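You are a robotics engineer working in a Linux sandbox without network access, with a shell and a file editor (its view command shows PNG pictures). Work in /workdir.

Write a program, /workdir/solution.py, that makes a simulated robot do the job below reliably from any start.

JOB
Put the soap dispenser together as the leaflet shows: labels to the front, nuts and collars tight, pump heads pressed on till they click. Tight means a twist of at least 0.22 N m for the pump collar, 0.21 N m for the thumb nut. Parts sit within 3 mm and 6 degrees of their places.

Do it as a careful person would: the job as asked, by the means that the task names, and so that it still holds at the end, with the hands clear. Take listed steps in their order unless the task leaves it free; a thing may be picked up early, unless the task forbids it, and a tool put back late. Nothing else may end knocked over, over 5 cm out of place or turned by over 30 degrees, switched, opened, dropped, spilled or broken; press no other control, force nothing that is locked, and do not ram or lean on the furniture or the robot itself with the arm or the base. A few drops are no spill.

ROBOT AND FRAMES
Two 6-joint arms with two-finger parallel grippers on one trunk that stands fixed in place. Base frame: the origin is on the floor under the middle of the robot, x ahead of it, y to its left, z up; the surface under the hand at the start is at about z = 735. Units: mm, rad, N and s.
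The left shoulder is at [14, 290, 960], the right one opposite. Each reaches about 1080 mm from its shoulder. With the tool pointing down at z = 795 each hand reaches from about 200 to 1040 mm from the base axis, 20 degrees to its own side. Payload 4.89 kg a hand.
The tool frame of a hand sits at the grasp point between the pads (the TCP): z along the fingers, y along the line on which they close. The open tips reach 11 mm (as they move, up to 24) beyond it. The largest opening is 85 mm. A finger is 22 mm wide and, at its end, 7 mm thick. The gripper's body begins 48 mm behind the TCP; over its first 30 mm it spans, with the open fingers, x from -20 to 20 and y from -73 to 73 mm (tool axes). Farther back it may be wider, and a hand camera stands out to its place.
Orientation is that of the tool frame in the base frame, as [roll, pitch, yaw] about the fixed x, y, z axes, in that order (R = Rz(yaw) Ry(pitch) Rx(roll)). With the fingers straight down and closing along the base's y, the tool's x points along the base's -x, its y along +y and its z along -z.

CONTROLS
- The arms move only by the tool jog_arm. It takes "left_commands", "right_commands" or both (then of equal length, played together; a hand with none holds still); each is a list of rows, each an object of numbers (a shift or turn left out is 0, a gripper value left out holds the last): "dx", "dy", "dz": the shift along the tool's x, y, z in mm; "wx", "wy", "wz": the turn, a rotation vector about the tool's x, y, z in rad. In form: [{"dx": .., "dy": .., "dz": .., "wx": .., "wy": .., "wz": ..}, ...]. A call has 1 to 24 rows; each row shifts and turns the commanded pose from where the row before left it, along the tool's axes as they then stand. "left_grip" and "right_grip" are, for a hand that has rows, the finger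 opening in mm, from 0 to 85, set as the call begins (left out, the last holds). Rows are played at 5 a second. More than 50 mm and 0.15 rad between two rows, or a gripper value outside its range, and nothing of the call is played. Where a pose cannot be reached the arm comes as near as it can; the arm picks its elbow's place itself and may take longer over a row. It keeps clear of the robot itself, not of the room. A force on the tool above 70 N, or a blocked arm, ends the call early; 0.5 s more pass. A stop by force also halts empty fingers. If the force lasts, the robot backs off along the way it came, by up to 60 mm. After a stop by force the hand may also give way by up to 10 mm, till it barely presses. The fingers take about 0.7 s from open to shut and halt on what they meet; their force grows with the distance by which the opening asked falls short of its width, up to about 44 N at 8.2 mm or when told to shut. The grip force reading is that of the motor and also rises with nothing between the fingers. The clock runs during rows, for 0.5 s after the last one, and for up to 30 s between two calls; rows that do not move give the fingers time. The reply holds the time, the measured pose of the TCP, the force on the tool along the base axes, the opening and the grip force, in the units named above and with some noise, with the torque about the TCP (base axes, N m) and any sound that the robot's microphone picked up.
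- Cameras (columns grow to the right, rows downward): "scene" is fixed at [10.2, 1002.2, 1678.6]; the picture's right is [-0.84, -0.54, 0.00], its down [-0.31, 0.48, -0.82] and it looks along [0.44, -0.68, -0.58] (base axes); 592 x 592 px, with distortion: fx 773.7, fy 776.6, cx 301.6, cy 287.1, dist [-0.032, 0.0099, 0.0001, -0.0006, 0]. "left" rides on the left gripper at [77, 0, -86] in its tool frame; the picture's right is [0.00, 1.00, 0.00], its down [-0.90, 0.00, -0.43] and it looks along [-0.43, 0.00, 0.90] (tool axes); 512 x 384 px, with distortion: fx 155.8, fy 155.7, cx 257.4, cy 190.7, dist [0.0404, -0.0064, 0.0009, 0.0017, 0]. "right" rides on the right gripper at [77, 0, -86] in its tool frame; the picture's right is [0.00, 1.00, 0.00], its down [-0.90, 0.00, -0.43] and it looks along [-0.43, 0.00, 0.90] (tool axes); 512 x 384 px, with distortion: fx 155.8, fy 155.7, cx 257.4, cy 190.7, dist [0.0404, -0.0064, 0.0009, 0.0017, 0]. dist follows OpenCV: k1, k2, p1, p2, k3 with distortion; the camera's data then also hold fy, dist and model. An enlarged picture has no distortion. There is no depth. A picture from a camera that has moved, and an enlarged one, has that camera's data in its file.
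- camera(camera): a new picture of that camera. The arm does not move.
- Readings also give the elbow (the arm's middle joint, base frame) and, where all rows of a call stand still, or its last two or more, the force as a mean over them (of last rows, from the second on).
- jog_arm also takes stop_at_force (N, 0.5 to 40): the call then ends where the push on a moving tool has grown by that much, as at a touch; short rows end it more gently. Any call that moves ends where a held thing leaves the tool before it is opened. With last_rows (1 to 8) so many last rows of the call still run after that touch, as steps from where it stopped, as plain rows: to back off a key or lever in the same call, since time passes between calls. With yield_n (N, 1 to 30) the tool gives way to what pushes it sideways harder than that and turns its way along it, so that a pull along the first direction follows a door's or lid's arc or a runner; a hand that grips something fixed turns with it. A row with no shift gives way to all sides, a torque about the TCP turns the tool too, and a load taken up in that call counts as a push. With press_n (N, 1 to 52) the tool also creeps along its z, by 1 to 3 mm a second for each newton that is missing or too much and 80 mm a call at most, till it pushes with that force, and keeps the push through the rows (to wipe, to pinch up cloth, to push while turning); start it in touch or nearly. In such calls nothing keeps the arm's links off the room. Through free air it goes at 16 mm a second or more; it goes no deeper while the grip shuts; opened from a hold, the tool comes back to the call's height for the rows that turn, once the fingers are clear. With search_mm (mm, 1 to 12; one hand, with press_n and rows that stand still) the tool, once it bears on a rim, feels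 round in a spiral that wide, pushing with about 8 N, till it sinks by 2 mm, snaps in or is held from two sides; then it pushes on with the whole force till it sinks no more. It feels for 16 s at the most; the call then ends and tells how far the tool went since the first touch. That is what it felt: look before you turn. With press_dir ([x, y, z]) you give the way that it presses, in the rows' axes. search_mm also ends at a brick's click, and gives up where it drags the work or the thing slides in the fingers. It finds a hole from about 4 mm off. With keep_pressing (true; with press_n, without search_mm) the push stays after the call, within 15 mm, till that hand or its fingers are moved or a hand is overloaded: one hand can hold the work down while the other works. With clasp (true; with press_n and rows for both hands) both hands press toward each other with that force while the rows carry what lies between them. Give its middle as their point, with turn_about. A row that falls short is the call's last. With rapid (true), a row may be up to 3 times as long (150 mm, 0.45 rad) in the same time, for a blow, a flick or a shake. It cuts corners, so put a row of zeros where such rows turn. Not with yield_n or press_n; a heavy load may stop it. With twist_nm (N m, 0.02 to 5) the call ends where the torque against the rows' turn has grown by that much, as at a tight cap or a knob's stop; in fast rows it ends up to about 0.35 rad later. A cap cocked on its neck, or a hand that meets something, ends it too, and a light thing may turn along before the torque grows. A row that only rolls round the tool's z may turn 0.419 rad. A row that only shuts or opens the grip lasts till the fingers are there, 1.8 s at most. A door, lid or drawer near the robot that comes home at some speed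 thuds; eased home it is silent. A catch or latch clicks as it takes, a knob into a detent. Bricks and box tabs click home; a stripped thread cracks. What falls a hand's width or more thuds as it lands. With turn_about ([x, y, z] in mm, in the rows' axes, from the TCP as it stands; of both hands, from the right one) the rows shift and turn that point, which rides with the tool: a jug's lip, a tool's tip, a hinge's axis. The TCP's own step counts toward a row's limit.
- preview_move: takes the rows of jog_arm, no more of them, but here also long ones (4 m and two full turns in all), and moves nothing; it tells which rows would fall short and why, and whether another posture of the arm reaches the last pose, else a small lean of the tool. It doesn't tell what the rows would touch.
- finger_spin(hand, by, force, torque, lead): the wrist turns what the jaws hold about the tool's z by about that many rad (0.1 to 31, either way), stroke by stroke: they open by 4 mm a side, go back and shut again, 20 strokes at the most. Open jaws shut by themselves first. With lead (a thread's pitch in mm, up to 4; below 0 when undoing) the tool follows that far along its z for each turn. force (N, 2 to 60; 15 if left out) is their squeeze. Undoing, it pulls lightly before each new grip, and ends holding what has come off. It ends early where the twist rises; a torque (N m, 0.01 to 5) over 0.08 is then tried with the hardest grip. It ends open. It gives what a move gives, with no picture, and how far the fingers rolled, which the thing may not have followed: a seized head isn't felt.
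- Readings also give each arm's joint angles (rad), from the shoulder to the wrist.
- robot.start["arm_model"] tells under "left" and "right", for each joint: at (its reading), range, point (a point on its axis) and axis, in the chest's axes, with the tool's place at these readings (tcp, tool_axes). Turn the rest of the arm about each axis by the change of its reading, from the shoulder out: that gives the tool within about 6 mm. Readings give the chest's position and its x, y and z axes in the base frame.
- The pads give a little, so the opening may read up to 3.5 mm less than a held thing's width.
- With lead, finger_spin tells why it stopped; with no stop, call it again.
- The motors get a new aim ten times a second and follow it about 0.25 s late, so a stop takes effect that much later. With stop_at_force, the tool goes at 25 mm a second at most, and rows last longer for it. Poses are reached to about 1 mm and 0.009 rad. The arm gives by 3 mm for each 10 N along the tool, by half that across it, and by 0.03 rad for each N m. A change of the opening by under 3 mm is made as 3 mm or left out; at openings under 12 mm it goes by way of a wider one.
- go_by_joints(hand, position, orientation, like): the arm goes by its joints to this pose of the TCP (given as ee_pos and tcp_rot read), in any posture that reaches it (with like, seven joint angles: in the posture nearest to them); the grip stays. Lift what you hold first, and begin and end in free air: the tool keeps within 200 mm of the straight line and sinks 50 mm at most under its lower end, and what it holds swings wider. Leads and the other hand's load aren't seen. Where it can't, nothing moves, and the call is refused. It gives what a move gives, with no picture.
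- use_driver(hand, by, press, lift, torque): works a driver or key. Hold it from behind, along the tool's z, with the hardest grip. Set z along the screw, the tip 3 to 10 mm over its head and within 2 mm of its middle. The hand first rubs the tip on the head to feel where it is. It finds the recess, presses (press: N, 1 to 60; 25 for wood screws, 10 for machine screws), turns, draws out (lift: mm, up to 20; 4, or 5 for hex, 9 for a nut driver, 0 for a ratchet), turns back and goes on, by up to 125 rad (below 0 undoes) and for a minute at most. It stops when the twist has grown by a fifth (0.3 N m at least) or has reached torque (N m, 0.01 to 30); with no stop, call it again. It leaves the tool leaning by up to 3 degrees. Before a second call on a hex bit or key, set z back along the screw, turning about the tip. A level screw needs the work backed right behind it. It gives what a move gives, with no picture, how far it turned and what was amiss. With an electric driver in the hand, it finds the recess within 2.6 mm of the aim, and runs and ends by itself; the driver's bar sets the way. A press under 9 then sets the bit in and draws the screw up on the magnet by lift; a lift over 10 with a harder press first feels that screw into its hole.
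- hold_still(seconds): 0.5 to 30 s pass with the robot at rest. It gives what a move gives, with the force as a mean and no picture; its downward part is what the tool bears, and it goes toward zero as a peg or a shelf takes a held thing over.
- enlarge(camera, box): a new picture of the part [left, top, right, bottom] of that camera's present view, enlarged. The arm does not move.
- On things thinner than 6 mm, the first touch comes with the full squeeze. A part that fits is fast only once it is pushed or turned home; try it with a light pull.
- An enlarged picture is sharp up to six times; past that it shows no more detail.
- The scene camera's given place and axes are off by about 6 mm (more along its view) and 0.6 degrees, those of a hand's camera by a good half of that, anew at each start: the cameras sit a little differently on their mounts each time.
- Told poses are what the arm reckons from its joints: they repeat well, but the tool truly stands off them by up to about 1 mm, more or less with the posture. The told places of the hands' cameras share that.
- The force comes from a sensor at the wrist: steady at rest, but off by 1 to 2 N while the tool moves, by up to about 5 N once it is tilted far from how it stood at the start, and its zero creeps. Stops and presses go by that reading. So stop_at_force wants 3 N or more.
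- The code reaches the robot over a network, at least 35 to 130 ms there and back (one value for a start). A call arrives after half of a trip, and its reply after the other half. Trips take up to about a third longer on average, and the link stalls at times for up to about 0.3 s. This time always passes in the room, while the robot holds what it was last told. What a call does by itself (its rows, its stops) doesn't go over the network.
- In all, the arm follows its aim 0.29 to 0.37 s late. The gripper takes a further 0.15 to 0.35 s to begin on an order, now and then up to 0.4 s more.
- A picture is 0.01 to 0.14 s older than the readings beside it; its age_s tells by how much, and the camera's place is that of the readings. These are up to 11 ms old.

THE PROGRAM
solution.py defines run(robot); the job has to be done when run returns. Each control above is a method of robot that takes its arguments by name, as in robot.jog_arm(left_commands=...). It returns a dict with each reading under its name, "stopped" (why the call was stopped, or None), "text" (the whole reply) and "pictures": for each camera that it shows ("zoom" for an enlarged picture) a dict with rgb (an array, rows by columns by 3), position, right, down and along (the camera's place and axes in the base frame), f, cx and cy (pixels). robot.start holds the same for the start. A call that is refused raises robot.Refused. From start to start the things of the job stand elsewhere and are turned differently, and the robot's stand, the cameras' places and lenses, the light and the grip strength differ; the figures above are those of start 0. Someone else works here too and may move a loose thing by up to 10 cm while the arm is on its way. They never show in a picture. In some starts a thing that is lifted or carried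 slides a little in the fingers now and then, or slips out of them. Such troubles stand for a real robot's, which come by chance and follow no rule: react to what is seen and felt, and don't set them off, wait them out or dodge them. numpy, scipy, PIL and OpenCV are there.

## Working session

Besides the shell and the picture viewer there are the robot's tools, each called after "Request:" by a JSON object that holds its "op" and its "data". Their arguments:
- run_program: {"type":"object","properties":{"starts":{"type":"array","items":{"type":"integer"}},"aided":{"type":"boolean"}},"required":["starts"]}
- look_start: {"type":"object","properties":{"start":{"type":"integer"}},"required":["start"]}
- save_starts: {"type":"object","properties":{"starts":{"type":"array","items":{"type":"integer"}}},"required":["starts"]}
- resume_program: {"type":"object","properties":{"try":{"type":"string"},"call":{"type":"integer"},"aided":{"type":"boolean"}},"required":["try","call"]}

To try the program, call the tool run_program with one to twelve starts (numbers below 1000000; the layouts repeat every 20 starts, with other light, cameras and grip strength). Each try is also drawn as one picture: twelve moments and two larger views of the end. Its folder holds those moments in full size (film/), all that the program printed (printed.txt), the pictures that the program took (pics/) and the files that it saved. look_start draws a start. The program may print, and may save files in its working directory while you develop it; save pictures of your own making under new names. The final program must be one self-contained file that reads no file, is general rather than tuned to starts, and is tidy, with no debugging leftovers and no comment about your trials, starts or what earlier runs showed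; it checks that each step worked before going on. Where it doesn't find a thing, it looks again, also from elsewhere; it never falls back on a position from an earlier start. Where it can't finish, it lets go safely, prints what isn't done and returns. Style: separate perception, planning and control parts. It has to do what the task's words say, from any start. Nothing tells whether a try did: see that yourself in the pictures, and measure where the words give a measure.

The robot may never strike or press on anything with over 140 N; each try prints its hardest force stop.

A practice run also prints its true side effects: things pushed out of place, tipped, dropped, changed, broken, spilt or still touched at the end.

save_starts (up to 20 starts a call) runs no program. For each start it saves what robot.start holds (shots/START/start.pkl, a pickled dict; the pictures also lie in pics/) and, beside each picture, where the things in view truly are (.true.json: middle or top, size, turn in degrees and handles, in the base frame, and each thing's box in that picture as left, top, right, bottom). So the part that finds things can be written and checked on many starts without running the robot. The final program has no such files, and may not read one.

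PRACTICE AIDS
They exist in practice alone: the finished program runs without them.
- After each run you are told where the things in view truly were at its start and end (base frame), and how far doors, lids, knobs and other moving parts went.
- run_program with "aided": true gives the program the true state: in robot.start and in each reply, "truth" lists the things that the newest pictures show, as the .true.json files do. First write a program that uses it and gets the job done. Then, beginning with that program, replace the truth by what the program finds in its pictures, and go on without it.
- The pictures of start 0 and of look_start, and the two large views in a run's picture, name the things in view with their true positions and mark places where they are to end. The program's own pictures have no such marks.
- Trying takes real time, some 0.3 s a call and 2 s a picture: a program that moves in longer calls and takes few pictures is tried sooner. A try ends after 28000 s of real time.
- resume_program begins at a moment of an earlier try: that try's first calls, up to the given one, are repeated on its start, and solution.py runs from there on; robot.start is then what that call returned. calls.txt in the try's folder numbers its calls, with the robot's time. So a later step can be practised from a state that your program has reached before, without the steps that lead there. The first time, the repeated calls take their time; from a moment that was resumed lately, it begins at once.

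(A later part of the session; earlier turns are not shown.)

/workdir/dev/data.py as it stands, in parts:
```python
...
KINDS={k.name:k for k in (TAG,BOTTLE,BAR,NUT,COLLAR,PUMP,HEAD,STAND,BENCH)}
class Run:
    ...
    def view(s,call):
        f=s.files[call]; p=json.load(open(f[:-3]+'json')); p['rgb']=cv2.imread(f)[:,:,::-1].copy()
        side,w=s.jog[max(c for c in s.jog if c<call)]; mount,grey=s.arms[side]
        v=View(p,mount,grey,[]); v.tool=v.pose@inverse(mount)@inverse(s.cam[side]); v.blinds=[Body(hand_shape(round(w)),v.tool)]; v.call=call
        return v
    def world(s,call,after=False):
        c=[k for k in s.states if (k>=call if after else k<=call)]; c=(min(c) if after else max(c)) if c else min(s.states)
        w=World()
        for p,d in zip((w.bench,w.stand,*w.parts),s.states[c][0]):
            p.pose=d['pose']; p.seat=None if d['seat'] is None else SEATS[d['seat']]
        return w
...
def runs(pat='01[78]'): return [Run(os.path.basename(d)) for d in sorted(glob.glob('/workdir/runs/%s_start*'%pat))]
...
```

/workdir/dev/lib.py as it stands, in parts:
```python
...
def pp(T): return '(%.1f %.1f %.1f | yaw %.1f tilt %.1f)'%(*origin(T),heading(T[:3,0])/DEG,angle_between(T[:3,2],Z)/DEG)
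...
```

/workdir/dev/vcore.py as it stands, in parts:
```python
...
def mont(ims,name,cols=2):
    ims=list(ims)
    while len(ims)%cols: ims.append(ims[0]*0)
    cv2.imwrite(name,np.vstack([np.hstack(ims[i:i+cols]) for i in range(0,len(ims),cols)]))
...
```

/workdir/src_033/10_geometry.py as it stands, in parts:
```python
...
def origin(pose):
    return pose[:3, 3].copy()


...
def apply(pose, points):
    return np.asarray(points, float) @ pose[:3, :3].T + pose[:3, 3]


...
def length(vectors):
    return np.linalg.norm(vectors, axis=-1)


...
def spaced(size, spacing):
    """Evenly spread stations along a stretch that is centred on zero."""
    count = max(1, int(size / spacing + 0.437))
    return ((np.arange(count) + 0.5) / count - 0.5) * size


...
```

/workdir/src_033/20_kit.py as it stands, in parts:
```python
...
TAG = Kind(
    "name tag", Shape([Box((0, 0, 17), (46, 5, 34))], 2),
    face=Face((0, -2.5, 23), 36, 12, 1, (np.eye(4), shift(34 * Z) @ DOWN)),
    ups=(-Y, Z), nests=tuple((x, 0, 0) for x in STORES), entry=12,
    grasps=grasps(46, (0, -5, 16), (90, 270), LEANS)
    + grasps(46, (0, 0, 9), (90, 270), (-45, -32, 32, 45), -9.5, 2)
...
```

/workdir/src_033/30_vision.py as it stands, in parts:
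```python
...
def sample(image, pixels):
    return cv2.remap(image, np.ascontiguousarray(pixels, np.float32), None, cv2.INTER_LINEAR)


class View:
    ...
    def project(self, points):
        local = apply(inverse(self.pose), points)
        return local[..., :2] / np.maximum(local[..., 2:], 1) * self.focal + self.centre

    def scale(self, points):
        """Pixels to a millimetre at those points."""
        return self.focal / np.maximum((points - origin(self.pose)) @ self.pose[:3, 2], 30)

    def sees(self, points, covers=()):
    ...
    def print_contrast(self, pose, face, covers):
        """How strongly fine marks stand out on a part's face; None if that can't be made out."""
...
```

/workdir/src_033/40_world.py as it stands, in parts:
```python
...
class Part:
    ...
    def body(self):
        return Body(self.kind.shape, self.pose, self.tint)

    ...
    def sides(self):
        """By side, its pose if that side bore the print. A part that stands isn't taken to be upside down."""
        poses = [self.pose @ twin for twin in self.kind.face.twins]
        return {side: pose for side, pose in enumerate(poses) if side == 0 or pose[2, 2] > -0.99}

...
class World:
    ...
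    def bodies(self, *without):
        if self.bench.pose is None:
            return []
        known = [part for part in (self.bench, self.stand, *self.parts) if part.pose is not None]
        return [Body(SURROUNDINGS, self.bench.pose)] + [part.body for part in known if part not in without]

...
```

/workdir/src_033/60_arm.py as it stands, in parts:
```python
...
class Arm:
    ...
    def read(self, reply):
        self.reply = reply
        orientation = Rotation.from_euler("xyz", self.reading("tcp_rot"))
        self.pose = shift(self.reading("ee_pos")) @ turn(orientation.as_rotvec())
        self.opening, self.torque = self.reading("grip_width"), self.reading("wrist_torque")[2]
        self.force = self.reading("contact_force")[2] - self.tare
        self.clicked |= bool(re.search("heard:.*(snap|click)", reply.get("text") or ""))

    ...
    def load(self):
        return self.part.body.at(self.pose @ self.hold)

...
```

```bash
cd /workdir && cat dev/ims.py; python3 dev/ims.py 034_start409 22-24 . ; ls runs/034_start409 | head -20; cat src/30_vision.py
```

```text
"""ims.py run [numbers | text]: montage of the annotated pictures"""
import sys,pickle,cv2,numpy as np,glob,re
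out=[]
for run in sys.argv[1].split(','):
    I=pickle.load(open(sorted(glob.glob('/workdir/runs/*%s/ims.pkl'%run))[-1],'rb'))
    for a in sys.argv[2:]:
        if re.fullmatch(r'\d+-\d+',a): lo,hi=map(int,a.split('-')); out+=[i for i in I if lo<=i[0]<=hi]
        else: out+=[i for i in I if (i[0]==int(a) if a.isdigit() else re.search(a,i[2]))]
ims=[cv2.imdecode(np.frombuffer(i[3],np.uint8),1) for i in out][:20]; c=min(len(ims),3 if len(ims)<10 else 4)
while len(ims)%c: ims.append(ims[0]*0)
m=np.vstack([np.hstack(ims[i:i+c]) for i in range(0,len(ims),c)])
if c==4: m=cv2.resize(m,None,fx=.8,fy=.8,interpolation=cv2.INTER_AREA)
cv2.imwrite('/workdir/viz/a.png',m)
cal.pkl
calls.txt
film
film.png
hand.pkl
ims.pkl
pics
printed.txt
solution.py
states.pkl
# =============================================================================
# Perception: outlines of the shapes are matched to the edges in the pictures
# =============================================================================

FLAT = (20, 20, 0.01, 1e-5, 1e-5, 0.3)  # how freely a fit may shift and turn a thing, by axis
UNTURNED = (20, 20, 0.01, 1e-5, 1e-5, 1e-5)
FREE = (20, 20, 20, 0.3, 0.3, 0.3)


class Tint(NamedTuple):
    low: tuple        # hue, saturation and value
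    high: tuple
    mix: tuple = ()   # of red, green and blue that makes it stand out


TINTS = {
    "green": Tint((70, 0.25, 0), (150, 1, 9), (-0.5, 1, -0.5)),
    "orange": Tint((8, 0.3, 0), (38, 1, 9), (1, -0.6, -0.4)),
    "purple": Tint((240, 0.18, 0), (300, 1, 9), (0.2, -1, 0.8)),
    "brass": Tint((37, 0.35, 0), (60, 1, 9)),
    "white": Tint((0, 0, 0.35), (360, 0.28, 9)),
    "grey": Tint((0, 0, 0.2), (360, 0.3, 9)),
    "black": Tint((0, 0, 0), (360, 0.4, 0.6)),
}


class Body(NamedTuple):
    shape: Shape
    pose: np.ndarray
    tint: str = ""

    @property
    def middle(self):
        return apply(self.pose, self.shape.middle)

    @property
    def points(self):
        return apply(self.pose, self.shape.points)

    def at(self, pose):
        return self._replace(pose=pose)

    def distance(self, points):
        return self.shape.distance(apply(inverse(self.pose), points))

    def overhang(self, pose):
        """How far the body, moved to that pose, reaches out of the room that it takes now."""
        return float(self.distance(self.at(pose).points).max())


class Match(NamedTuple):
    score: float
    pose: np.ndarray


def sample(image, pixels):
    return cv2.remap(image, np.ascontiguousarray(pixels, np.float32), None, cv2.INTER_LINEAR)


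class View:
    """An undistorted picture, the place it was taken from and the bodies that ride in front of the camera."""

    def __init__(self, picture, mount, grey, blinds):
        self.rgb, self.focal = picture["rgb"], picture["f"]
        self.size = np.array(self.rgb.shape[1::-1])
        self.centre = np.array([picture["cx"], picture["cy"]]) - 0.5
        axes = Rotation.from_matrix(np.column_stack([picture[axis] for axis in ("right", "down", "along")]))
        self.pose = shift(picture["position"]) @ turn(axes.as_rotvec()) @ mount
        self.grey = np.percentile(self.rgb[:len(self.rgb) // 2], 60, axis=(0, 1)) if grey is None else grey
        self.blinds, self.tint_cache, self.slope_cache, self.field_cache = blinds, {}, {}, {}

    @cached_property
    def balanced(self):
        return (self.rgb / self.grey).astype(np.float32)

    @cached_property
    def hsv(self):
        return cv2.cvtColor(cv2.GaussianBlur(self.balanced, (0, 0), 1.0), cv2.COLOR_RGB2HSV)

    def tinted(self, tint):
        """Is 1 where the picture has that tint, else 0."""
        if tint not in self.tint_cache:
            low, high, _ = TINTS[tint]
            vivid = (self.hsv[..., 1] * self.hsv[..., 2] > 0.1) | (low[1] == 0)
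            self.tint_cache[tint] = np.uint8(vivid & (cv2.inRange(self.hsv, np.float32(low), np.float32(high)) > 0))
        return self.tint_cache[tint]

    def tint_at(self, tint, points):
        return sample(self.tinted(tint), self.project(points)[None])[0].astype(float)

    def slopes(self, blur, tint):
        """Colour gradients along the columns and rows, in units of the picture's grain."""
        tones = np.sqrt(self.balanced + 0.15)
        if tint in COLOURS:
            tones = 0.1 * tones + (self.balanced @ np.float32(TINTS[tint].mix))[..., None] * np.float32([1, -1, 0])
        smooth = cv2.GaussianBlur(tones, (0, 0), blur)
        across, down = cv2.Sobel(smooth, cv2.CV_32F, 1, 0), cv2.Sobel(smooth, cv2.CV_32F, 0, 1)
        grain = float(np.sqrt(np.median((across[::4, ::4] ** 2 + down[::4, ::4] ** 2).sum(-1)))) + 0.02 / blur
        return across / grain, down / grain

    def field(self, blur, tint):
        """Edge directions as doubled angles, of length one on a clear edge next to that tint."""
        blur = float(1.3 ** round(np.log(max(blur, 1.0)) / np.log(1.3)))
        if (blur, tint) not in self.field_cache:
            across, down = self.slopes(blur, tint)
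            field = np.dstack([dot(across, across) - dot(down, down), 2 * dot(across, down)])
            energy = length(field)
            field /= (np.maximum(energy, cv2.GaussianBlur(energy, (0, 0), 1.5 * blur)) + 4)[..., None]
            if tint:
                size = int(2 * blur + 2) * 2 + 1
                field *= cv2.dilate(self.tinted(tint), np.ones((size, size), np.uint8))[..., None]
            self.field_cache[blur, tint] = field
        return self.field_cache[blur, tint]

    def project(self, points):
        local = apply(inverse(self.pose), points)
        return local[..., :2] / np.maximum(local[..., 2:], 1) * self.focal + self.centre

    def scale(self, points):
        """Pixels to a millimetre at those points."""
        return self.focal / np.maximum((points - origin(self.pose)) @ self.pose[:3, 2], 30)

    def sees(self, points, covers=()):
        pixels, eye = self.project(points), origin(self.pose)
        seen = (pixels > 3).all(-1) & (pixels < self.size - 4).all(-1)
        rays = unit(points - eye)
        for cover in (*self.blinds, *covers):
            offset = cover.middle - eye
            near = seen & (offset @ offset - (rays @ offset) ** 2 < cover.shape.radius ** 2)
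            if near.any():
                back = inverse(cover.pose)
                seen[near] = ~cover.shape.hides(apply(back, points[near]), apply(back, eye), -0.6)
        return seen

    def outline(self, body, covers=None):
        """Contour points, their outward directions, and the share of the contour that the covers leave in sight."""
        points, outward, shown = body.shape.contours(apply(inverse(body.pose), origin(self.pose)))
        points, outward = apply(body.pose, points[shown]), outward[shown] @ body.pose[:3, :3].T
        seen = np.ones(len(points), bool) if covers is None else self.sees(points, covers)
        return points[seen], outward[seen], seen.sum() / max(len(seen), 1)

    def agreement(self, points, outward, offsets, blur, tint):
        """How well the edges follow an outline to within a blur (mm), for each of several shifts of it."""
        axes, field = self.pose[:3, :3], self.field(blur * np.median(self.scale(points)), tint)
        cos, sin = unit((outward @ axes)[:, :2]).T
        local = apply(inverse(self.pose), points).astype(np.float32) + (offsets @ axes).astype(np.float32)[:, None]
        pixels = local[..., :2] * (np.float32(self.focal) / np.maximum(local[..., 2:], 1))
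        found = sample(field, pixels + self.centre.astype(np.float32)).reshape(len(offsets), -1)
        return found @ np.column_stack([cos ** 2 - sin ** 2, 2 * cos * sin]).ravel().astype(np.float32) / len(points)

    def fills(self, body, points, outward):
        """How well a body's colour stays within its outline: from -1 to 1."""
        back, beyond = inverse(body.pose), points + 2 * outward
        rim = ~body.shape.hides(apply(back, 2 * beyond - origin(self.pose)), apply(back, origin(self.pose)))
        inside, outside = (self.tint_at(body.tint, spots) for spots in (points - 2 * outward, beyond))
        return float((inside - 2 * inside * outside) @ rim / max(rim.sum(), 1))

    def pulls(self, body, covers, reach):
        """Per contour point: its place, pixels gained per mm moved, pixels to the nearest edge, and a weight."""
        points, outward, _ = self.outline(body, covers)
        if not len(points):
            return points, outward, np.zeros(0), np.zeros(0)
        if body.tint not in self.slope_cache:
            self.slope_cache[body.tint] = self.slopes(1.2, body.tint)
        normals, scale = (outward @ self.pose[:3, :3])[:, :2], self.scale(points)
        span = np.ceil(max(2.0, reach * np.median(scale)))
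        steps = np.arange(-span - 0.5, span + 0.6, 0.5)
        pixels = self.project(points)[:, None] + unit(normals)[:, None] * steps[:, None]
        strength = length(sum(sample(slope, pixels) * normal[:, None, None]
                              for slope, normal in zip(self.slope_cache[body.tint], unit(normals).T)))
        before, here, after = strength[:, :-2], strength[:, 1:-1], strength[:, 2:]
        merit = here * ((here > before) & (here >= after)) * np.exp(-(steps[1:-1] / span) ** 2)
        best = np.arange(len(points)), merit.argmax(1)
        before, here, after, valid = before[best], here[best], after[best], merit[best] > 0
        offsets = steps[1:-1][best[1]] + valid * 0.25 * (before - after) / np.minimum(before - 2 * here + after, -1e-6)
        return points, outward * (scale / length(normals))[:, None], offsets, valid * here ** 2 / (here ** 2 + 12)

    def print_contrast(self, pose, face, covers):
        """How strongly fine marks stand out on a part's face; None if that can't be made out."""
        middle = apply(pose, face.middle)
        spots = middle + np.dstack(np.meshgrid(spaced(face.width, 0.7), spaced(face.height, 0.7))) @ pose[:3, ::2].T
        seen = self.sees(spots, covers).all(0)
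        facing = unit(origin(self.pose) - middle) @ -pose[:3, 1]
        if seen.mean() < 0.8 or facing < 0.24 or facing * self.scale(middle) < 0.34:
            return None
        brightness = np.log(sample(self.balanced, self.project(spots[:, seen])).mean(-1) + 0.03)
        ink = cv2.GaussianBlur(face.ink * brightness, (0, 0), 1.4)
        return float(np.percentile(cv2.morphologyEx(ink, cv2.MORPH_TOPHAT, np.ones((11, 1))), 90))


def score(views, body, covers=(), enough=0.3, blur=0.3):
    """From 0 to 1, how clearly the pictures show that body; less if they hold too little of its outline."""
    total = seen = 0.0
    for view in views:
        points, outward, share = view.outline(body, covers)
        if len(points):
            edges = view.agreement(points, outward, np.zeros((1, 3)), blur, body.tint)[0]
            total += share * (0.6 * edges + 0.4 * view.fills(body, points, outward) if body.tint in COLOURS else edges)
            seen += share
    return float(total / max(seen, enough))


def certainty(views, body, covers, blur=0.3):
    """The score of a body that several views have to show, and whose colour has to fill its outline."""
    filled = [np.ones(1)]
    for view in views:
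        points, outward, _ = view.outline(body, covers)
        if body.tint and len(points):
            filled.append(view.tint_at(body.tint, points - 1.5 * outward))
    return score(views, body, covers, min(0.4 * len(views), 1.1), blur) * min(np.concatenate(filled).mean() / 0.7, 1)


def robust_step(rows, offsets, weights, state, freedom):
    """The change of state that best explains the offsets, with little heed to stray ones."""
    step, prior = np.zeros(len(state)), 1 / np.square(freedom)
    for tolerance in np.geomspace(max(np.abs(offsets).max(initial=0), 1.5), 1.5, 6):
        trust = weights / (1 + ((offsets - rows @ step) / tolerance) ** 2) ** 2
        step = np.linalg.solve(rows.T @ (rows * trust[:, None]) + np.diag(prior),
                               rows.T @ (trust * offsets) - prior * state)
    return step


def twist_rows(points, gains, pivot, axes=AXES):
    return np.hstack([gains @ axes, np.cross(points - pivot, gains) @ axes])


def twisted(body, twist):
    return body.at(shift(twist[:3]) @ turned(body.pose, twist[3:], body.middle))


def refine(views, body, reach, covers=(), freedom=FLAT):
    """The pose, within reach of the body's, at which its outline lies on the edges."""
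    state, moved = np.zeros(6), body
    for share in (1, 0.7, 0.5, 0.3, 0.2, 0.15):
        pulls = [view.pulls(moved, covers, share * reach) for view in views]
        points, gains, offsets, weights = (np.concatenate(column) for column in zip(*pulls))
        state += robust_step(twist_rows(points, gains, moved.middle), offsets, weights, state, freedom)
        moved = twisted(body, state)
    return moved.pose


def calibrate(views, body):
    """How the camera sits on its mount, and where the body lies, so that all views agree. Corrects the views."""
    freedom = np.r_[FLAT, 6, 6, 6, 0.008, 0.008, 0.008]
    told, state, moved = [view.pose for view in views], np.zeros(12), body
    for reach in (14, 11, 8, 6, 4, 3, 2, 1.5, 1, 0.7, 0.5):
        blocks = []
        for view in views:
            points, gains, offsets, weights = view.pulls(moved, (), reach)
            by_mount = -twist_rows(points, gains, origin(view.pose), view.pose[:3, :3])
            blocks.append((np.hstack([twist_rows(points, gains, moved.middle), by_mount]), offsets, weights))
        state += robust_step(*(np.concatenate(column) for column in zip(*blocks)), state, freedom)
        moved, mount = twisted(body, state[:6]), shift(state[6:9]) @ turn(state[9:])
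        for view, pose in zip(views, told):
            view.pose = pose @ mount
    return mount, moved


def yaws_of(kind, pose, reach=np.pi):
    """The turns about the vertical that have to be tried to find a part that rests like that."""
    upright = abs(pose[2, 2]) > 0.98
    if upright and not kind.looks_alike:
        return [0.0]
    arms = (kind.shape.points - kind.shape.middle) @ pose[:2, :3].T
    reach = min(reach, np.pi / kind.looks_alike) if upright else reach
    count = int(np.ceil(reach * length(arms).max() / (1.5 * kind.grain)))
    return np.arange(-count, count + 1) * reach / max(count, 1)


def thinned(points, outward, count):
    some = np.linspace(0, len(points) - 1, min(len(points), count)).astype(int)
    return points[some], outward[some]


def sweep(view, bodies, offsets, grain, covers=None):
    """For each of the bodies, the shift among the offsets at which the picture shows it best."""
    matches = []
    for body in bodies:
        points, outward, _ = view.outline(body, covers)
        if len(points) >= 8:
            scores = view.agreement(*thinned(points, outward, 90), offsets, grain / 2, body.tint)
            matches.append(Match(float(scores.max()), shift(offsets[scores.argmax()]) @ body.pose))
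    return matches


def distinct(matches, count, apart):
    """The best few matches that differ from each other."""
    kept = []
    for match in sorted(matches, key=lambda m: -m.score):
        if len(kept) == count:
            break
        if all(length(origin(match.pose - other.pose)) > apart or abs(match.pose - other.pose)[:3, :3].max() > 0.3
               for other in kept):
            kept.append(match)
    return kept


def polish(views, body, matches, grain, covers, count=3, enough=0.3):
    """The best matches, refined and scored afresh, best first."""
    poses = [refine(views, body.at(match.pose), 1.5 * grain, covers) for match in distinct(matches, count, 1.5 * grain)]
    return distinct([Match(score(views, body.at(pose), covers, enough), pose) for pose in poses], count, grain)


def find_near(views, kind, body, covers, reach, yaw_reach):
    """The best matches for a body that may have slid and turned on what it rests on."""
    tries = [twisted(body, np.r_[0, 0, 0, yaw * Z]) for yaw in yaws_of(kind, body.pose, yaw_reach)]
    offsets = lattice(reach, kind.grain)
    matches = [match for view in views for match in sweep(view, tries, offsets, kind.grain, covers)]
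    unmoved, moved = (polish(views, body, rough, kind.grain, covers) for rough in ([Match(1, body.pose)], matches))
    return unmoved + moved if not moved or moved[0].score < unmoved[0].score + 0.03 else moved + unmoved


def tumble(views, body, turns, reach):
    """For each turn about the body's own axes, the shift in space at which the views show it best."""
    offsets, matches = reach * ball(5), []
    for vector in turns:
        tried = twisted(body, np.r_[0, 0, 0, body.pose[:3, :3] @ vector])
        outlines = [(view, *thinned(*view.outline(tried)[:2], 40)) for view in views]
        scores = sum(view.agreement(*outline, offsets, reach / 7, body.tint) for view, *outline in outlines)
        matches.append(Match(scores.max(), shift(offsets[scores.argmax()]) @ tried.pose))
    return matches


def find_askew(views, kind, body, covers):
    """Matches, from several views, for a body near its place that may lean on something in any attitude."""
    radius, poses = kind.shape.radius, [body.pose]
    turns = np.pi * ball(7) if kind.looks_alike else lattice(np.pi, 0.15)
    for _, pose in distinct(tumble(views, body, np.vstack([turns, 0.4 * ball(3)]), min(radius, 30)), 8, radius / 3):
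        for reach in np.geomspace(min(0.4 * radius, 14), 2 * kind.grain, 3):
            pose = distinct(tumble(views, body.at(pose), reach / radius * ball(2), reach), 1, 0)[0].pose
        poses.append(pose)
    for reach in np.array([3, 2, 1]) * kind.grain:
        poses = [refine(views, body.at(pose), reach, covers, FREE) for pose in poses]
    return [Match(certainty(views, body.at(pose), covers), pose) for pose in poses]


def find_in_hand(view, load, ways, spins):
    """The best match for a held part that may have slid along any of those ways, and spun about its own axis."""
    slides = (np.arange(0, 12, 0.4)[:, None, None] * ways).reshape(-1, 3)
    spun = sweep(view, [load.at(load.pose @ turn(spin * Z)) for spin in spins], slides, 0.6, ())
    poses = [shift(slide) @ load.pose for slide in slides] + [match.pose for match in spun]
    return distinct([Match(score([view], load.at(pose), (), 0.1) - 0.5 * gap(pose, load.pose)[1], pose)
                     for pose in poses], 1, 0)[0]


def resting(kind, up):
    """The part resting on the plane z = 0 with that own direction up, its bulk over the origin."""
    pose = swing(unit(np.asarray(up, float)), Z)
    points = apply(pose, kind.shape.points)
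    return shift(*-points[:, :2].mean(0), -points[:, 2].min()) @ pose


def candidates(view, kind, body, spots, covers):
    """Rough matches for a body that rests, as it does at the origin, on any of the spots."""
    spots = spots[view.sees(spots + body.middle)]
    if body.tint:
        from_tint = cv2.distanceTransform(1 - view.tinted(body.tint), cv2.DIST_L2, 3)
        columns, rows = view.project(spots + body.middle).astype(int).T
        spots = spots[from_tint[rows, columns] < 0.3 * min(kind.shape.radius, 80) * view.scale(spots)]
    spots = spots[view.sees(spots + body.middle * 1.5, covers)]
    poses = [turn(yaw * Z) @ body.pose for yaw in yaws_of(kind, body.pose)]
    tiles = np.floor(spots[:, :2] / (60 + 0.5 * kind.shape.radius)) @ (1, 1000)
    matches = []
    for tile in np.unique(tiles):
        inside = spots[tiles == tile]
        tries = [body.at(shift(inside.mean(0)) @ pose) for pose in poses]
        matches += distinct(sweep(view, tries, inside - inside.mean(0), kind.grain), 3, 2 * kind.grain)
    return matches
```

View /workdir/viz/a.png

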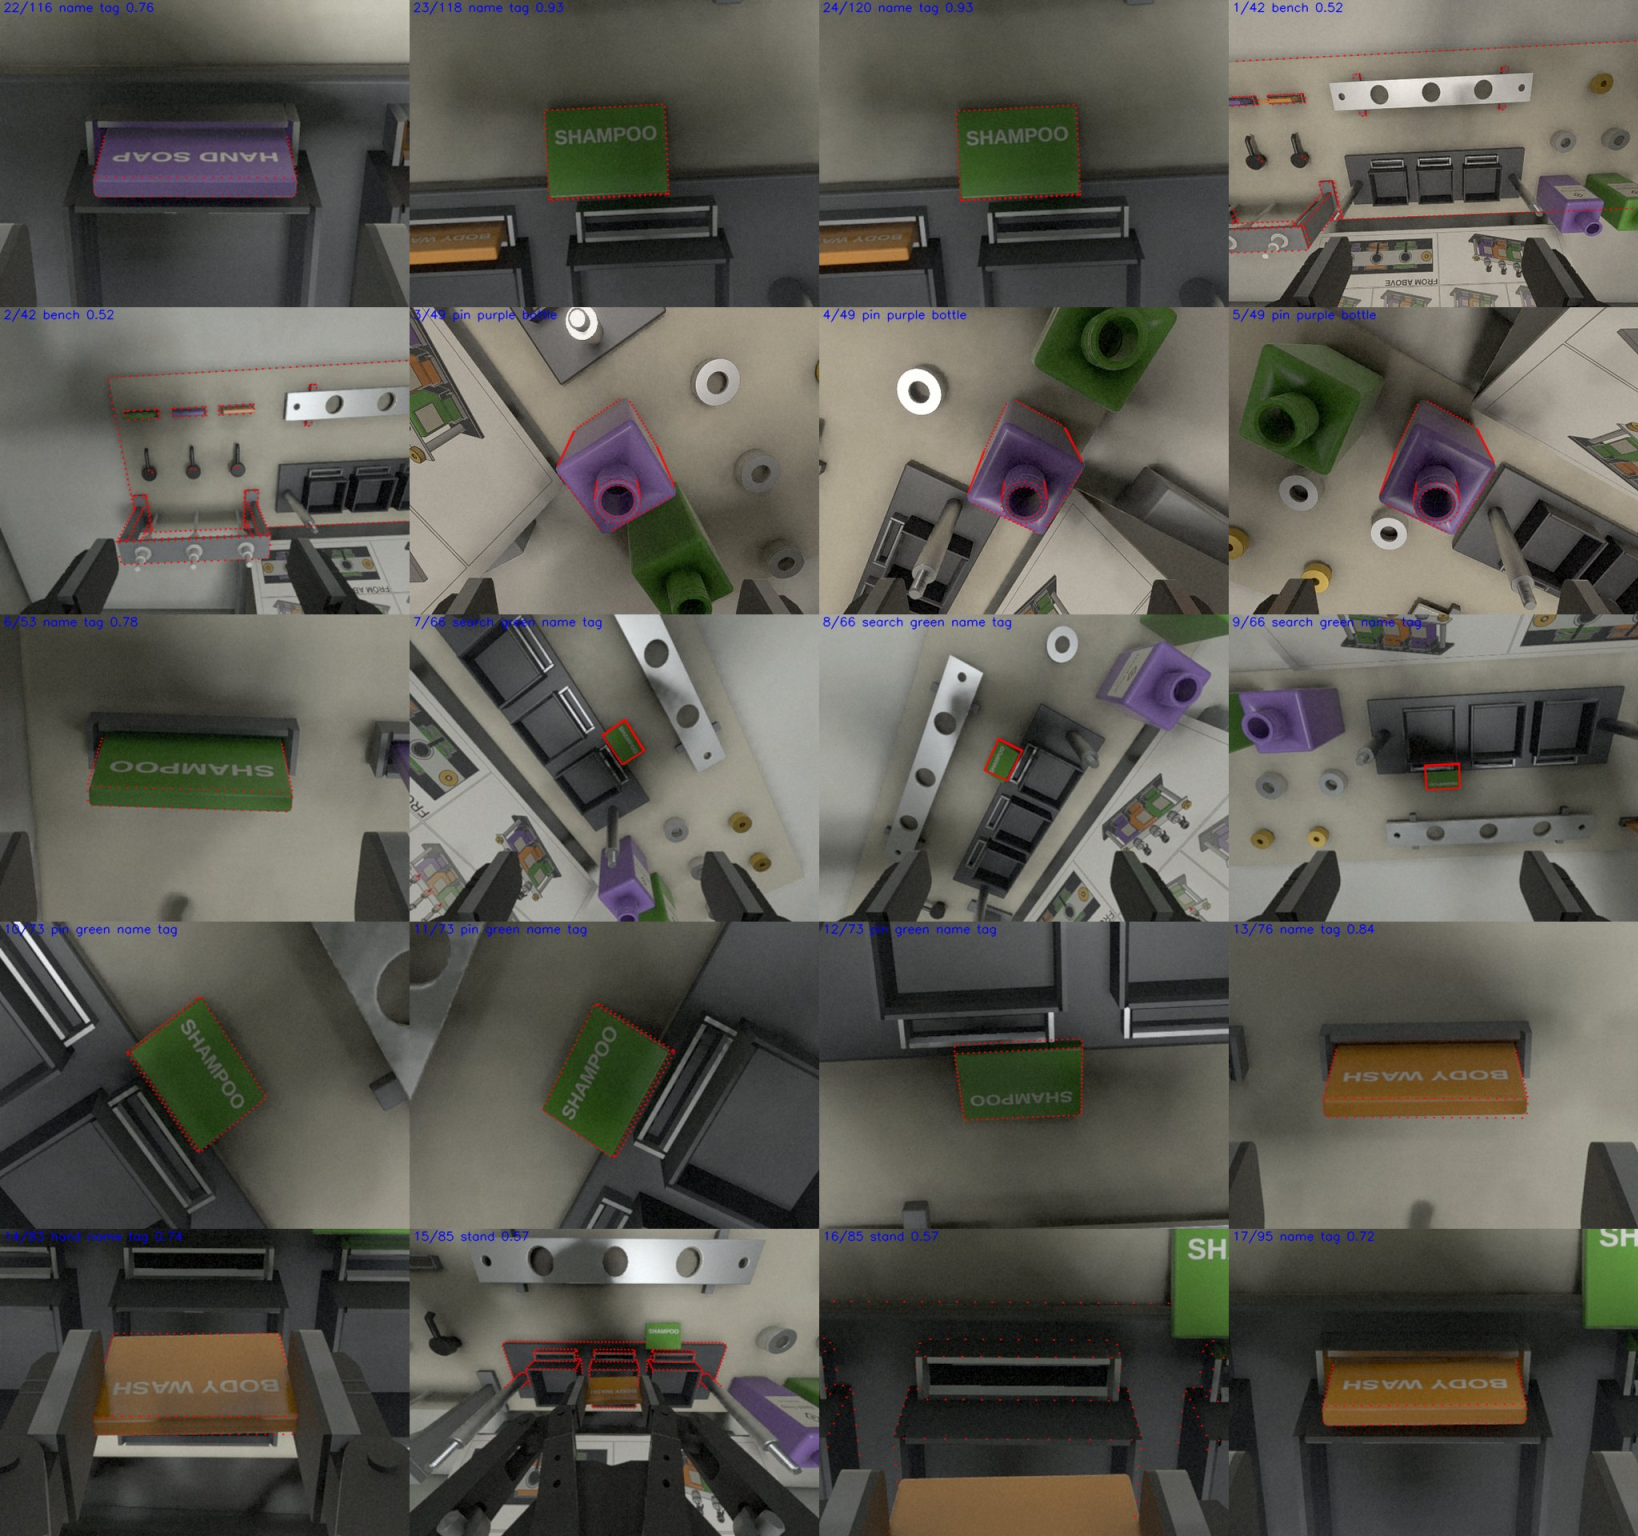

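```bash
cd /workdir && cat dev/data.py dev/lib.py; ls dev; grep -n "contrast" dev/*.py | head -20
```

```text
"""records of the recorded runs: (run, tag, kind, views, fitted pose, truth, state)"""
exec(open('/workdir/dev/lib.py').read())
import re,json,os
KINDS={k.name:k for k in (TAG,BOTTLE,BAR,NUT,COLLAR,PUMP,HEAD,STAND,BENCH)}
class Run:
    def __init__(s,name):
        s.name=name; d=s.d='/workdir/runs/'+name
        calls=[int(l.split()[0]) for l in open(d+'/calls.txt') if l.split()[-1]=='enlarge']
        s.files=dict(zip(calls,sorted(glob.glob(d+'/pics/*_zoom.png'),key=lambda f:int(os.path.basename(f).split('_')[0]))))
        s.call={i[0]:i[1] for i in pickle.load(open(d+'/ims.pkl','rb'))}
        s.states=pickle.load(open(d+'/states.pkl','rb')); s.arms=s.states[max(s.states)][1]
        cal=pickle.load(open(d+'/cal.pkl','rb'))
        s.cam={side:inverse(c[0][0]['tool'])@c[0][0]['pose'] for side,c in zip(('left','right'),(cal[0],cal[-1]))}
        s.lines=open(d+'/printed.txt').read().split('\n'); s.jog={}
        for l in s.lines:
            m=re.match(r'    #(\d+) t\S+ (\w) .* w([\d.]+) g',l)
            if m: s.jog[int(m[1])]=({'l':'left','r':'right'}[m[2]],float(m[3]))
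    def view(s,call):
        f=s.files[call]; p=json.load(open(f[:-3]+'json')); p['rgb']=cv2.imread(f)[:,:,::-1].copy()
        side,w=s.jog[max(c for c in s.jog if c<call)]; mount,grey=s.arms[side]
        v=View(p,mount,grey,[]); v.tool=v.pose@inverse(mount)@inverse(s.cam[side]); v.blinds=[Body(hand_shape(round(w)),v.tool)]; v.call=call
        return v
    def world(s,call,after=False):
        c=[k for k in s.states if (k>=call if after else k<=call)]; c=(min(c) if after else max(c)) if c else min(s.states)
        w=World()
        for p,d in zip((w.bench,w.stand,*w.parts),s.states[c][0]):
            p.pose=d['pose']; p.seat=None if d['seat'] is None else SEATS[d['seat']]
        return w
    def nears(s,pat):
        for l in s.lines:
            m=re.match(r'  near (%s) \[(\d+)\] score (\S+) \((\S+) (\S+) (\S+) yaw (\S+) tilt (\S+)\)(?:.*TRUE d\[(.*?)\] yaw (\S+) tilt (\S+))?'%pat,l)
            if m and float(m[8])<1: yield dict(kind=KINDS[m[1]],n=int(m[2]),call=s.call[int(m[2])],score=float(m[3]),pose=shift(*map(float,(m[4],m[5],m[6])))@turn(float(m[7])*DEG*Z),d=np.array(m[9].split(),float) if m[9] else None,yaw=float(m[10]) if m[9] else None)
def runs(pat='01[78]'): return [Run(os.path.basename(d)) for d in sorted(glob.glob('/workdir/runs/%s_start*'%pat))]
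def tint_of(v,b):
    px=v.project(b.points[::5]*.7+.3*b.middle)
    return max(COLOURS,key=lambda t:sample(v.tinted(t).astype(np.float32),px[None]).mean())
import glob,pickle,time,sys
for _f in sorted(glob.glob('/workdir/src/*.py')): exec(compile(open(_f).read(),_f,'exec'))
np.set_printoptions(precision=2,suppress=True,linewidth=200)
def draw(v,items,z=1,g=.7,covers=(),text=''):
    im=cv2.resize((255*(v.rgb[:,:,::-1]/255.)**g).astype(np.uint8),None,fx=z,fy=z,interpolation=cv2.INTER_CUBIC)
    for b in items:
        P,o,_=v.outline(b,covers)
        for p in v.project(P): cv2.circle(im,tuple(np.round(((p+.5)*z-.5)*16).astype(int)),10,(0,0,255),-1,cv2.LINE_AA,4)
    if text: cv2.putText(im,text,(4,14),0,.45,(255,0,0),1,cv2.LINE_AA)
    return im
def mont(ims,name,cols=3):
    ims=list(ims)
    while len(ims)%cols: ims.append(ims[0]*0)
    cv2.imwrite(name,np.vstack([np.hstack(ims[i:i+cols]) for i in range(0,len(ims),cols)]))
def pp(T): return '(%.1f %.1f %.1f | yaw %.1f tilt %.1f)'%(*origin(T),heading(T[:3,0])/DEG,angle_between(T[:3,2],Z)/DEG)
def heading(v): return float(np.arctan2(v[1],v[0]))
def wrap(a): return (a+np.pi)%(2*np.pi)-np.pi
M5.pkl
base.py
brief.py
build.py
cal.pkl
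data.py
exp_common.py
faces.pkl
faces.py
ims.py
leaf.py
lib.py
meas1.py
meas2.py
meas3.py
meas4.py
meas5.py
meas6.py
mont.py
montage.py
pins.py
st1.py
st2.py
story.sh
sub.py
sum.sh
t1.py
t10.py
t11.py
t12.py
t13.py
t14.py
t2.py
t3.py
t30.py
t31.py
t32.py
t33.py
t34.py
t35.py
t36.py
t37.py
t4.py
t5.py
t6.py
t7.py
t8.py
t9.py
trace.py
vcore.py
w1.pkl
w2.pkl
dev/t30.py:6:    print(call,pp(p.pose),[v.print_contrast(s,BOTTLE.face,w.bodies(p)) for s in p.sides.values()])
dev/t31.py:20:                c=v.print_contrast(pose,BOTTLE.face,w.bodies(q))
dev/t31.py:32:                c=v.print_contrast(pose,BOTTLE.face,w.bodies(q))
dev/t32.py:11:for j,n in enumerate(('contrast','sat','k9','k13')):
dev/t33.py:20:                c=v.print_contrast(pose,TAG.face,w.bodies(q))
dev/trace.py:146:def _contrast(f, self, pose, face, covers):
dev/trace.py:150:_wrap(View, 'print_contrast', _contrast)
```

```bash
cd /workdir && cat dev/t33.py; sed -n 140,152p dev/trace.py; cat > dev/t40.py <<'E'
exec(open('/workdir/dev/data.py').read())
r=Run('034_start409')
for n in (10,11,12,23,24,25,41):
    call=r.call[n] if n>20 else {10:68,11:70,12:73}[n]
    v=r.view(call); w=r.world(118); p=w.parts[0]
    print(n,call,pp(p.pose),[v.print_contrast(s,TAG.face,w.bodies(p)) for s in p.sides.values()], v.grey, v.scale(p.body.middle))
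E
python3 dev/t40.py
```

```text
exec(open('/workdir/dev/data.py').read())
out=[]
for r in runs('02[4567]'):
    for l in r.lines:
        m=re.match(r'  near name tag \[(\d+)\] score (\S+) \((\S+) (\S+) (\S+) yaw (\S+) tilt (\S+)\)',l)
        m2=re.match(r'  PIN #\d+ \w+ name tag True .* to \S+ \((\S+) (\S+) (\S+) yaw .*?\) \[(\d+), (\d+), (\d+)\]',l)
        if m and float(m[2])>.42: calls=[r.call[int(m[1])]]; o=np.array(m.groups()[2:5],float)
        elif m2: c=r.call[int(m2[4])]; calls=[k for k in r.files if k<=c][-3:]; o=np.array(m2.groups()[:3],float)
        else: continue
        for call in calls:
            if call not in r.files: continue
            v=r.view(call); best=None
            for after in (False,True):
                w=r.world(call,after)
                for p in w.parts:
                    if p.kind is TAG and p.pose is not None and length(origin(p.pose)-o)<3: best=(w,p)
            if not best: continue
            w,q=best
            for s,pose in q.sides.items():
                c=v.print_contrast(pose,TAG.face,w.bodies(q))
                if c is None: continue
                middle=apply(pose,TAG.face.middle)
                spots=middle+np.dstack(np.meshgrid(spaced(36,0.7),spaced(12,0.7)))@pose[:3,::2].T
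                seen=v.sees(spots,w.bodies(q)).all(0)
                b=cv2.GaussianBlur(np.log(sample(v.balanced,v.project(spots[:,seen])).mean(-1)+.03),(0,0),1.4)
                out.append((r.name,call,len(q.sides),c,[np.percentile(cv2.morphologyEx(b,cv2.MORPH_TOPHAT,np.ones((k,1))),90) for k in (9,11,13)],sample(v.balanced,v.project(spots))))
out.sort(key=lambda x:-x[4][1]); ims=[]
for o in out:
    im=cv2.resize((255*np.clip(o[-1][::-1,:,::-1]*.7,0,1)**.7).astype(np.uint8),None,fx=2,fy=2); im=np.vstack([im,im[:12]*0+255]); cv2.putText(im,'%d %.2f %.3f %.3f'%(o[2],o[3],o[4][0],o[4][1]),(0,im.shape[0]-2),0,.3,(0,0,255),1); ims.append(im)
print(len(ims)); mont(ims[-140:],'viz/a.png',14)
def _lineup(f, self, seat, goal):
    g = f(self, seat, goal)
    if seat.kind is BAR and _DROPS.get('skew', 0) > 0: _DROPS['skew'] -= 1; e = 135 * (-1) ** _DROPS['skew']; return g @ shift(e * X) @ turn(-0.012 * Z) @ shift(-e * X)
    return g @ turn((0.2 if seat.place[0] else -0.12) * Z) if _DROPS.get('twist') and seat.kind is HEAD else g
_wrap(Fitter, 'line_up', _lineup)
_wrap(Fitter, 'swivel', _say)
def _contrast(f, self, pose, face, covers):
    c = f(self, pose, face, covers)
    if c is not None and face.ink < 0: print('  print %.3f' % c, _pp(pose))
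    return c
_wrap(View, 'print_contrast', _contrast)
10 68 (662.9 111.3 763.9 | yaw 93.2 tilt 115.4) [0.47895723581314087, 0.06632872670888901] [112. 111. 100.] 3.319842174825911
11 70 (662.9 111.3 763.9 | yaw 93.2 tilt 115.4) [0.5002673864364624, 0.11187685281038284] [112. 111. 100.] 3.314260097010946
12 73 (662.9 111.3 763.9 | yaw 93.2 tilt 115.4) [0.3986651301383972, 0.045420169830322266] [112. 111. 100.] 3.3067448172837555
23 118 (662.9 111.3 763.9 | yaw 93.2 tilt 115.4) [0.45572254061698914, 0.11001762747764587] [112. 111. 100.] 3.2368794196005015
24 120 (662.9 111.3 763.9 | yaw 93.2 tilt 115.4) [0.45078423619270325, 0.10987196862697601] [112. 111. 100.] 3.2333554424131905
25 122 (662.9 111.3 763.9 | yaw 93.2 tilt 115.4) [0.4758412539958954, 0.11451094597578049] [112. 111. 100.] 3.234046035203112
41 154 (662.9 111.3 763.9 | yaw 93.2 tilt 115.4) [0.47901010513305664, 0.11511864513158798] [112. 111. 100.] 3.22981208464943
```

```bash
cd /workdir && cat > dev/t41.py <<'E'
exec(open('/workdir/dev/data.py').read())
r=Run('034_start409'); ims=[]
for call in (68,70,73,118,154):
    v=r.view(call); w=r.world(118); p=w.parts[0]
    for pose in p.sides.values():
        middle=apply(pose,TAG.face.middle)
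        spots=middle+np.dstack(np.meshgrid(spaced(36,0.7),spaced(12,0.7)))@pose[:3,::2].T
        b=np.log(sample(v.balanced,v.project(spots)).mean(-1)+.03); ink=cv2.GaussianBlur(b,(0,0),1.4); t=cv2.morphologyEx(ink,cv2.MORPH_TOPHAT,np.ones((11,1)))
        print(spots.shape,b.mean(),b.std())
        ims+=[cv2.resize(np.uint8(np.clip((b-b.mean())*200+128,0,255)),None,fx=6,fy=6),cv2.resize(np.uint8(np.clip(t*600,0,255)),None,fx=6,fy=6)]
mont(ims,'viz/a.png',4)
E
python3 dev/t41.py; grep -h "^  print" runs/03[04]_start*/printed.txt | awk '{print $2}' | python3 -c "
import sys,numpy as np
a=np.array([float(x) for x in sys.stdin]); print(len(a)); print(np.histogram(a,[0,.01,.02,.03,.04,.045,.05,.06,.075,.09,.11,.14,.2,.3,.5,2]))"; grep -n "def spaced" -A4 src/10_geometry.py
```

```text
(17, 51, 3) -1.2668623 0.36875093
(17, 51, 3) -1.5471253 0.105488054
(17, 51, 3) -1.2930281 0.37639153
(17, 51, 3) -1.5726207 0.120486215
(17, 51, 3) -1.337181 0.31047893
(17, 51, 3) -1.5237477 0.08373381
(17, 51, 3) -1.3027599 0.36044338
(17, 51, 3) -1.393177 0.16562451
(17, 51, 3) -1.4248359 0.38002983
(17, 51, 3) -1.5089974 0.16724634
318
(array([79, 66, 30, 14,  8,  0,  3,  0,  1,  2, 32, 75,  8,  0,  0]), array([0.   , 0.01 , 0.02 , 0.03 , 0.04 , 0.045, 0.05 , 0.06 , 0.075,
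       0.09 , 0.11 , 0.14 , 0.2  , 0.3  , 0.5  , 2.   ]))
105:def spaced(size, spacing):
106-    """Evenly spread stations along a stretch that is centred on zero."""
107-    count = max(1, int(size / spacing + 0.437))
108-    return ((np.arange(count) + 0.5) / count - 0.5) * size
109-
```

View /workdir/viz/a.png

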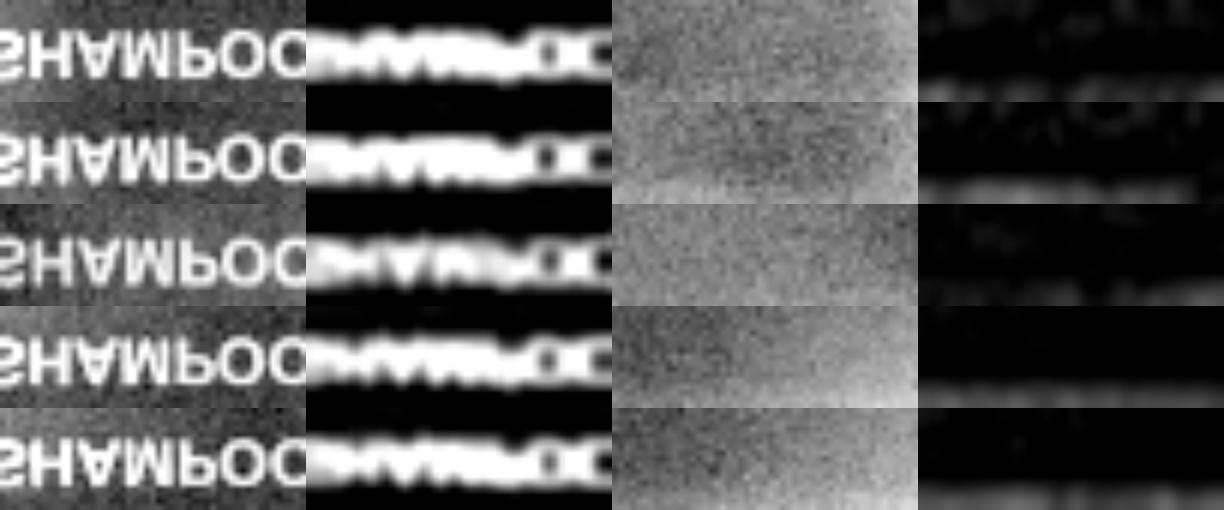

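```bash
cd /workdir && cat dev/sub.py; cat dev/t31.py; cat > dev/t42.py <<'E'
exec(open('/workdir/dev/data.py').read())
out=[]
for r in runs('02[4567]')+runs('03[04]'):
  try:
    for l in r.lines:
        m=re.match(r'  near (name tag|bottle) \[(\d+)\] score (\S+) \((\S+) (\S+) (\S+) yaw (\S+) tilt (\S+)\)',l)
        m2=re.match(r'  PIN #\d+ \w+ (name tag|bottle) True .* to \S+ \((\S+) (\S+) (\S+) yaw .*?\) \[(\d+), (\d+), (\d+)\]',l)
        if m and float(m[3])>.42: K=KINDS[m[1]]; calls=[r.call[int(m[2])]]; o=np.array(m.groups()[3:6],float)
        elif m2: K=KINDS[m2[1]]; c=r.call[int(m2[5])]; calls=[k for k in r.files if k<=c][-3:]; o=np.array(m2.groups()[1:4],float)
        else: continue
        for call in calls:
            if call not in r.files: continue
            v=r.view(call); best=None
            for after in (False,True):
                w=r.world(call,after)
                for p in w.parts:
                    if p.kind is K and p.pose is not None and length(origin(p.pose)-o)<3: best=(w,p)
            if not best: continue
            w,q=best; face=K.face
            for s,pose in q.sides.items():
                c=v.print_contrast(pose,face,w.bodies(q))
                if c is None: continue
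                middle=apply(pose,face.middle)
                spots=middle+np.dstack(np.meshgrid(spaced(face.width,0.7),spaced(face.height,0.7)))@pose[:3,::2].T
                seen=v.sees(spots,w.bodies(q)).all(0)
                out.append((r.name,call,K.name,s,c,sample(v.balanced,v.project(spots[:,seen]))))
  except Exception as e: print(r.name,repr(e))
pickle.dump(out,open('/workdir/dev/patches.pkl','wb')); print(len(out))
E
time python3 dev/t42.py
```

```text
def sub(f,a,b):
    import glob
    f=glob.glob('/workdir/src/%s*'%f)[0] if f.isdigit() else f
    s=open(f).read(); assert s.count(a)>=1,(f,a); open(f,'w').write(s.replace(a,b))
def cut(f,a,b,new):
    import glob
    f=glob.glob('/workdir/src/%s*'%f)[0] if f.isdigit() else f
    s=open(f).read(); i=s.index(a); j=s.index(b,i+1) if b else len(s); open(f,'w').write(s[:i]+new+s[j:])
exec(open('/workdir/dev/data.py').read())
out=[]
for r in runs('02[457]'):
    for l in r.lines:
        m=re.match(r'  near bottle \[(\d+)\] score (\S+) \((\S+) (\S+) (\S+) yaw (\S+) tilt (\S+)\)',l)
        if not m or float(m[2])<.42: continue
        call=r.call[int(m[1])]
        if call not in r.files: continue
        v=r.view(call); o=np.array(m.groups()[2:5],float); best=None
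        for after in (False,True):
            w=r.world(call,after)
            for p in w.parts:
                if p.kind is BOTTLE and p.pose is not None and length(origin(p.pose)-o)<3: best=(w,p)
        if not best: continue
        w,p=best
        for q in w.parts:
            if q.kind is not BOTTLE or q.pose is None: continue
            if q is not p and score([v],q.body,w.bodies(q))<.3: continue
            for s,pose in q.sides.items():
                c=v.print_contrast(pose,BOTTLE.face,w.bodies(q))
                if c is None: continue
                middle=apply(pose,BOTTLE.face.middle)
                spots=middle+np.dstack(np.meshgrid(spaced(54,0.7),spaced(66,0.7)))@pose[:3,::2].T
                out.append((r.name,call,q.tint,c,unit(origin(v.pose)-middle)@-pose[:3,1],v.scale(middle),sample(v.balanced,v.project(spots))))
    # survey views
    w=r.world(0,True)
    for call in [c for c in r.files if c<min(r.states)][7:]:
        v=r.view(call)
        for q in w.parts:
            if q.kind is not BOTTLE or q.pose is None or score([v],q.body,w.bodies(q))<.4: continue
            for s,pose in q.sides.items():
                c=v.print_contrast(pose,BOTTLE.face,w.bodies(q))
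                if c is None: continue
                middle=apply(pose,BOTTLE.face.middle)
                spots=middle+np.dstack(np.meshgrid(spaced(54,0.7),spaced(66,0.7)))@pose[:3,::2].T
                out.append((r.name,call,q.tint,c,unit(origin(v.pose)-middle)@-pose[:3,1],v.scale(middle),sample(v.balanced,v.project(spots))))
pickle.dump(out,open('dev/faces.pkl','wb'))
out.sort(key=lambda x:-x[3]); print(len(out),np.histogram([o[3] for o in out],np.r_[0:.3:.02,1]))
ims=[]
for o in out[:252]:
    im=(255*np.clip(o[-1][::-1,:,::-1]*.7,0,1)**.7).astype(np.uint8).copy(); cv2.putText(im,'%.2f'%o[3],(2,90),0,.35,(0,0,255),1); ims.append(im)
mont(ims,'viz/a.png',21)
938
real	0m49.954s
user	0m47.238s
sys	0m0.723s
```

```bash
cd /workdir && cat > dev/t43.py <<'E'
import pickle,cv2,numpy as np
out=pickle.load(open('/workdir/dev/patches.pkl','rb'))
def con(p,ink):
    b=cv2.GaussianBlur(ink*np.log(p.mean(-1)+.03),(0,0),1.4)
    b=np.pad(b,((5,5),(0,0)),'edge')
    return float(np.percentile(cv2.morphologyEx(b,cv2.MORPH_TOPHAT,np.ones((11,1)))[5:-5],90))
bins=[0,.01,.02,.03,.04,.045,.05,.06,.075,.09,.11,.14,.2,.3,.5,2]
print(bins)
ims=[]
for k,ink in (('name tag',1),('bottle',-1)):
    o=[x for x in out if x[2]==k]; a=np.array([x[4] for x in o]); b=np.array([con(x[5],ink) for x in o])
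    print(k,np.histogram(a,bins)[0],np.histogram(b,bins)[0],sep='\n')
    for i in np.argsort(b):
        if .03<b[i]<.11 or .045<a[i]<.12:
            im=cv2.resize((255*np.clip(o[i][5][::-1,:,::-1]*.7,0,1)**.7).astype(np.uint8),(120,100)); cv2.putText(im,'%.3f %.3f'%(a[i],b[i]),(0,96),0,.45,(0,0,255),1); ims.append(im)
while len(ims)%12: ims.append(ims[0]*0)
cv2.imwrite('/workdir/viz/a.png',np.vstack([np.hstack(ims[i:i+12]) for i in range(0,len(ims),12)]))
E
python3 dev/t43.py
```

```text
[0, 0.01, 0.02, 0.03, 0.04, 0.045, 0.05, 0.06, 0.075, 0.09, 0.11, 0.14, 0.2, 0.3, 0.5, 2]
name tag
[  4   4   1   4   0   1   0   1   2 104  10  22 157 212   1]
[130   0   0   0   0   0   0   0   0   0   1  22 157 212   1]
bottle
[110  84  32  19   4   1   1   0   5   9  45  87  18   0   0]
[147  63  24  15   2   0   0   0   5   9  46  86  18   0   0]
```

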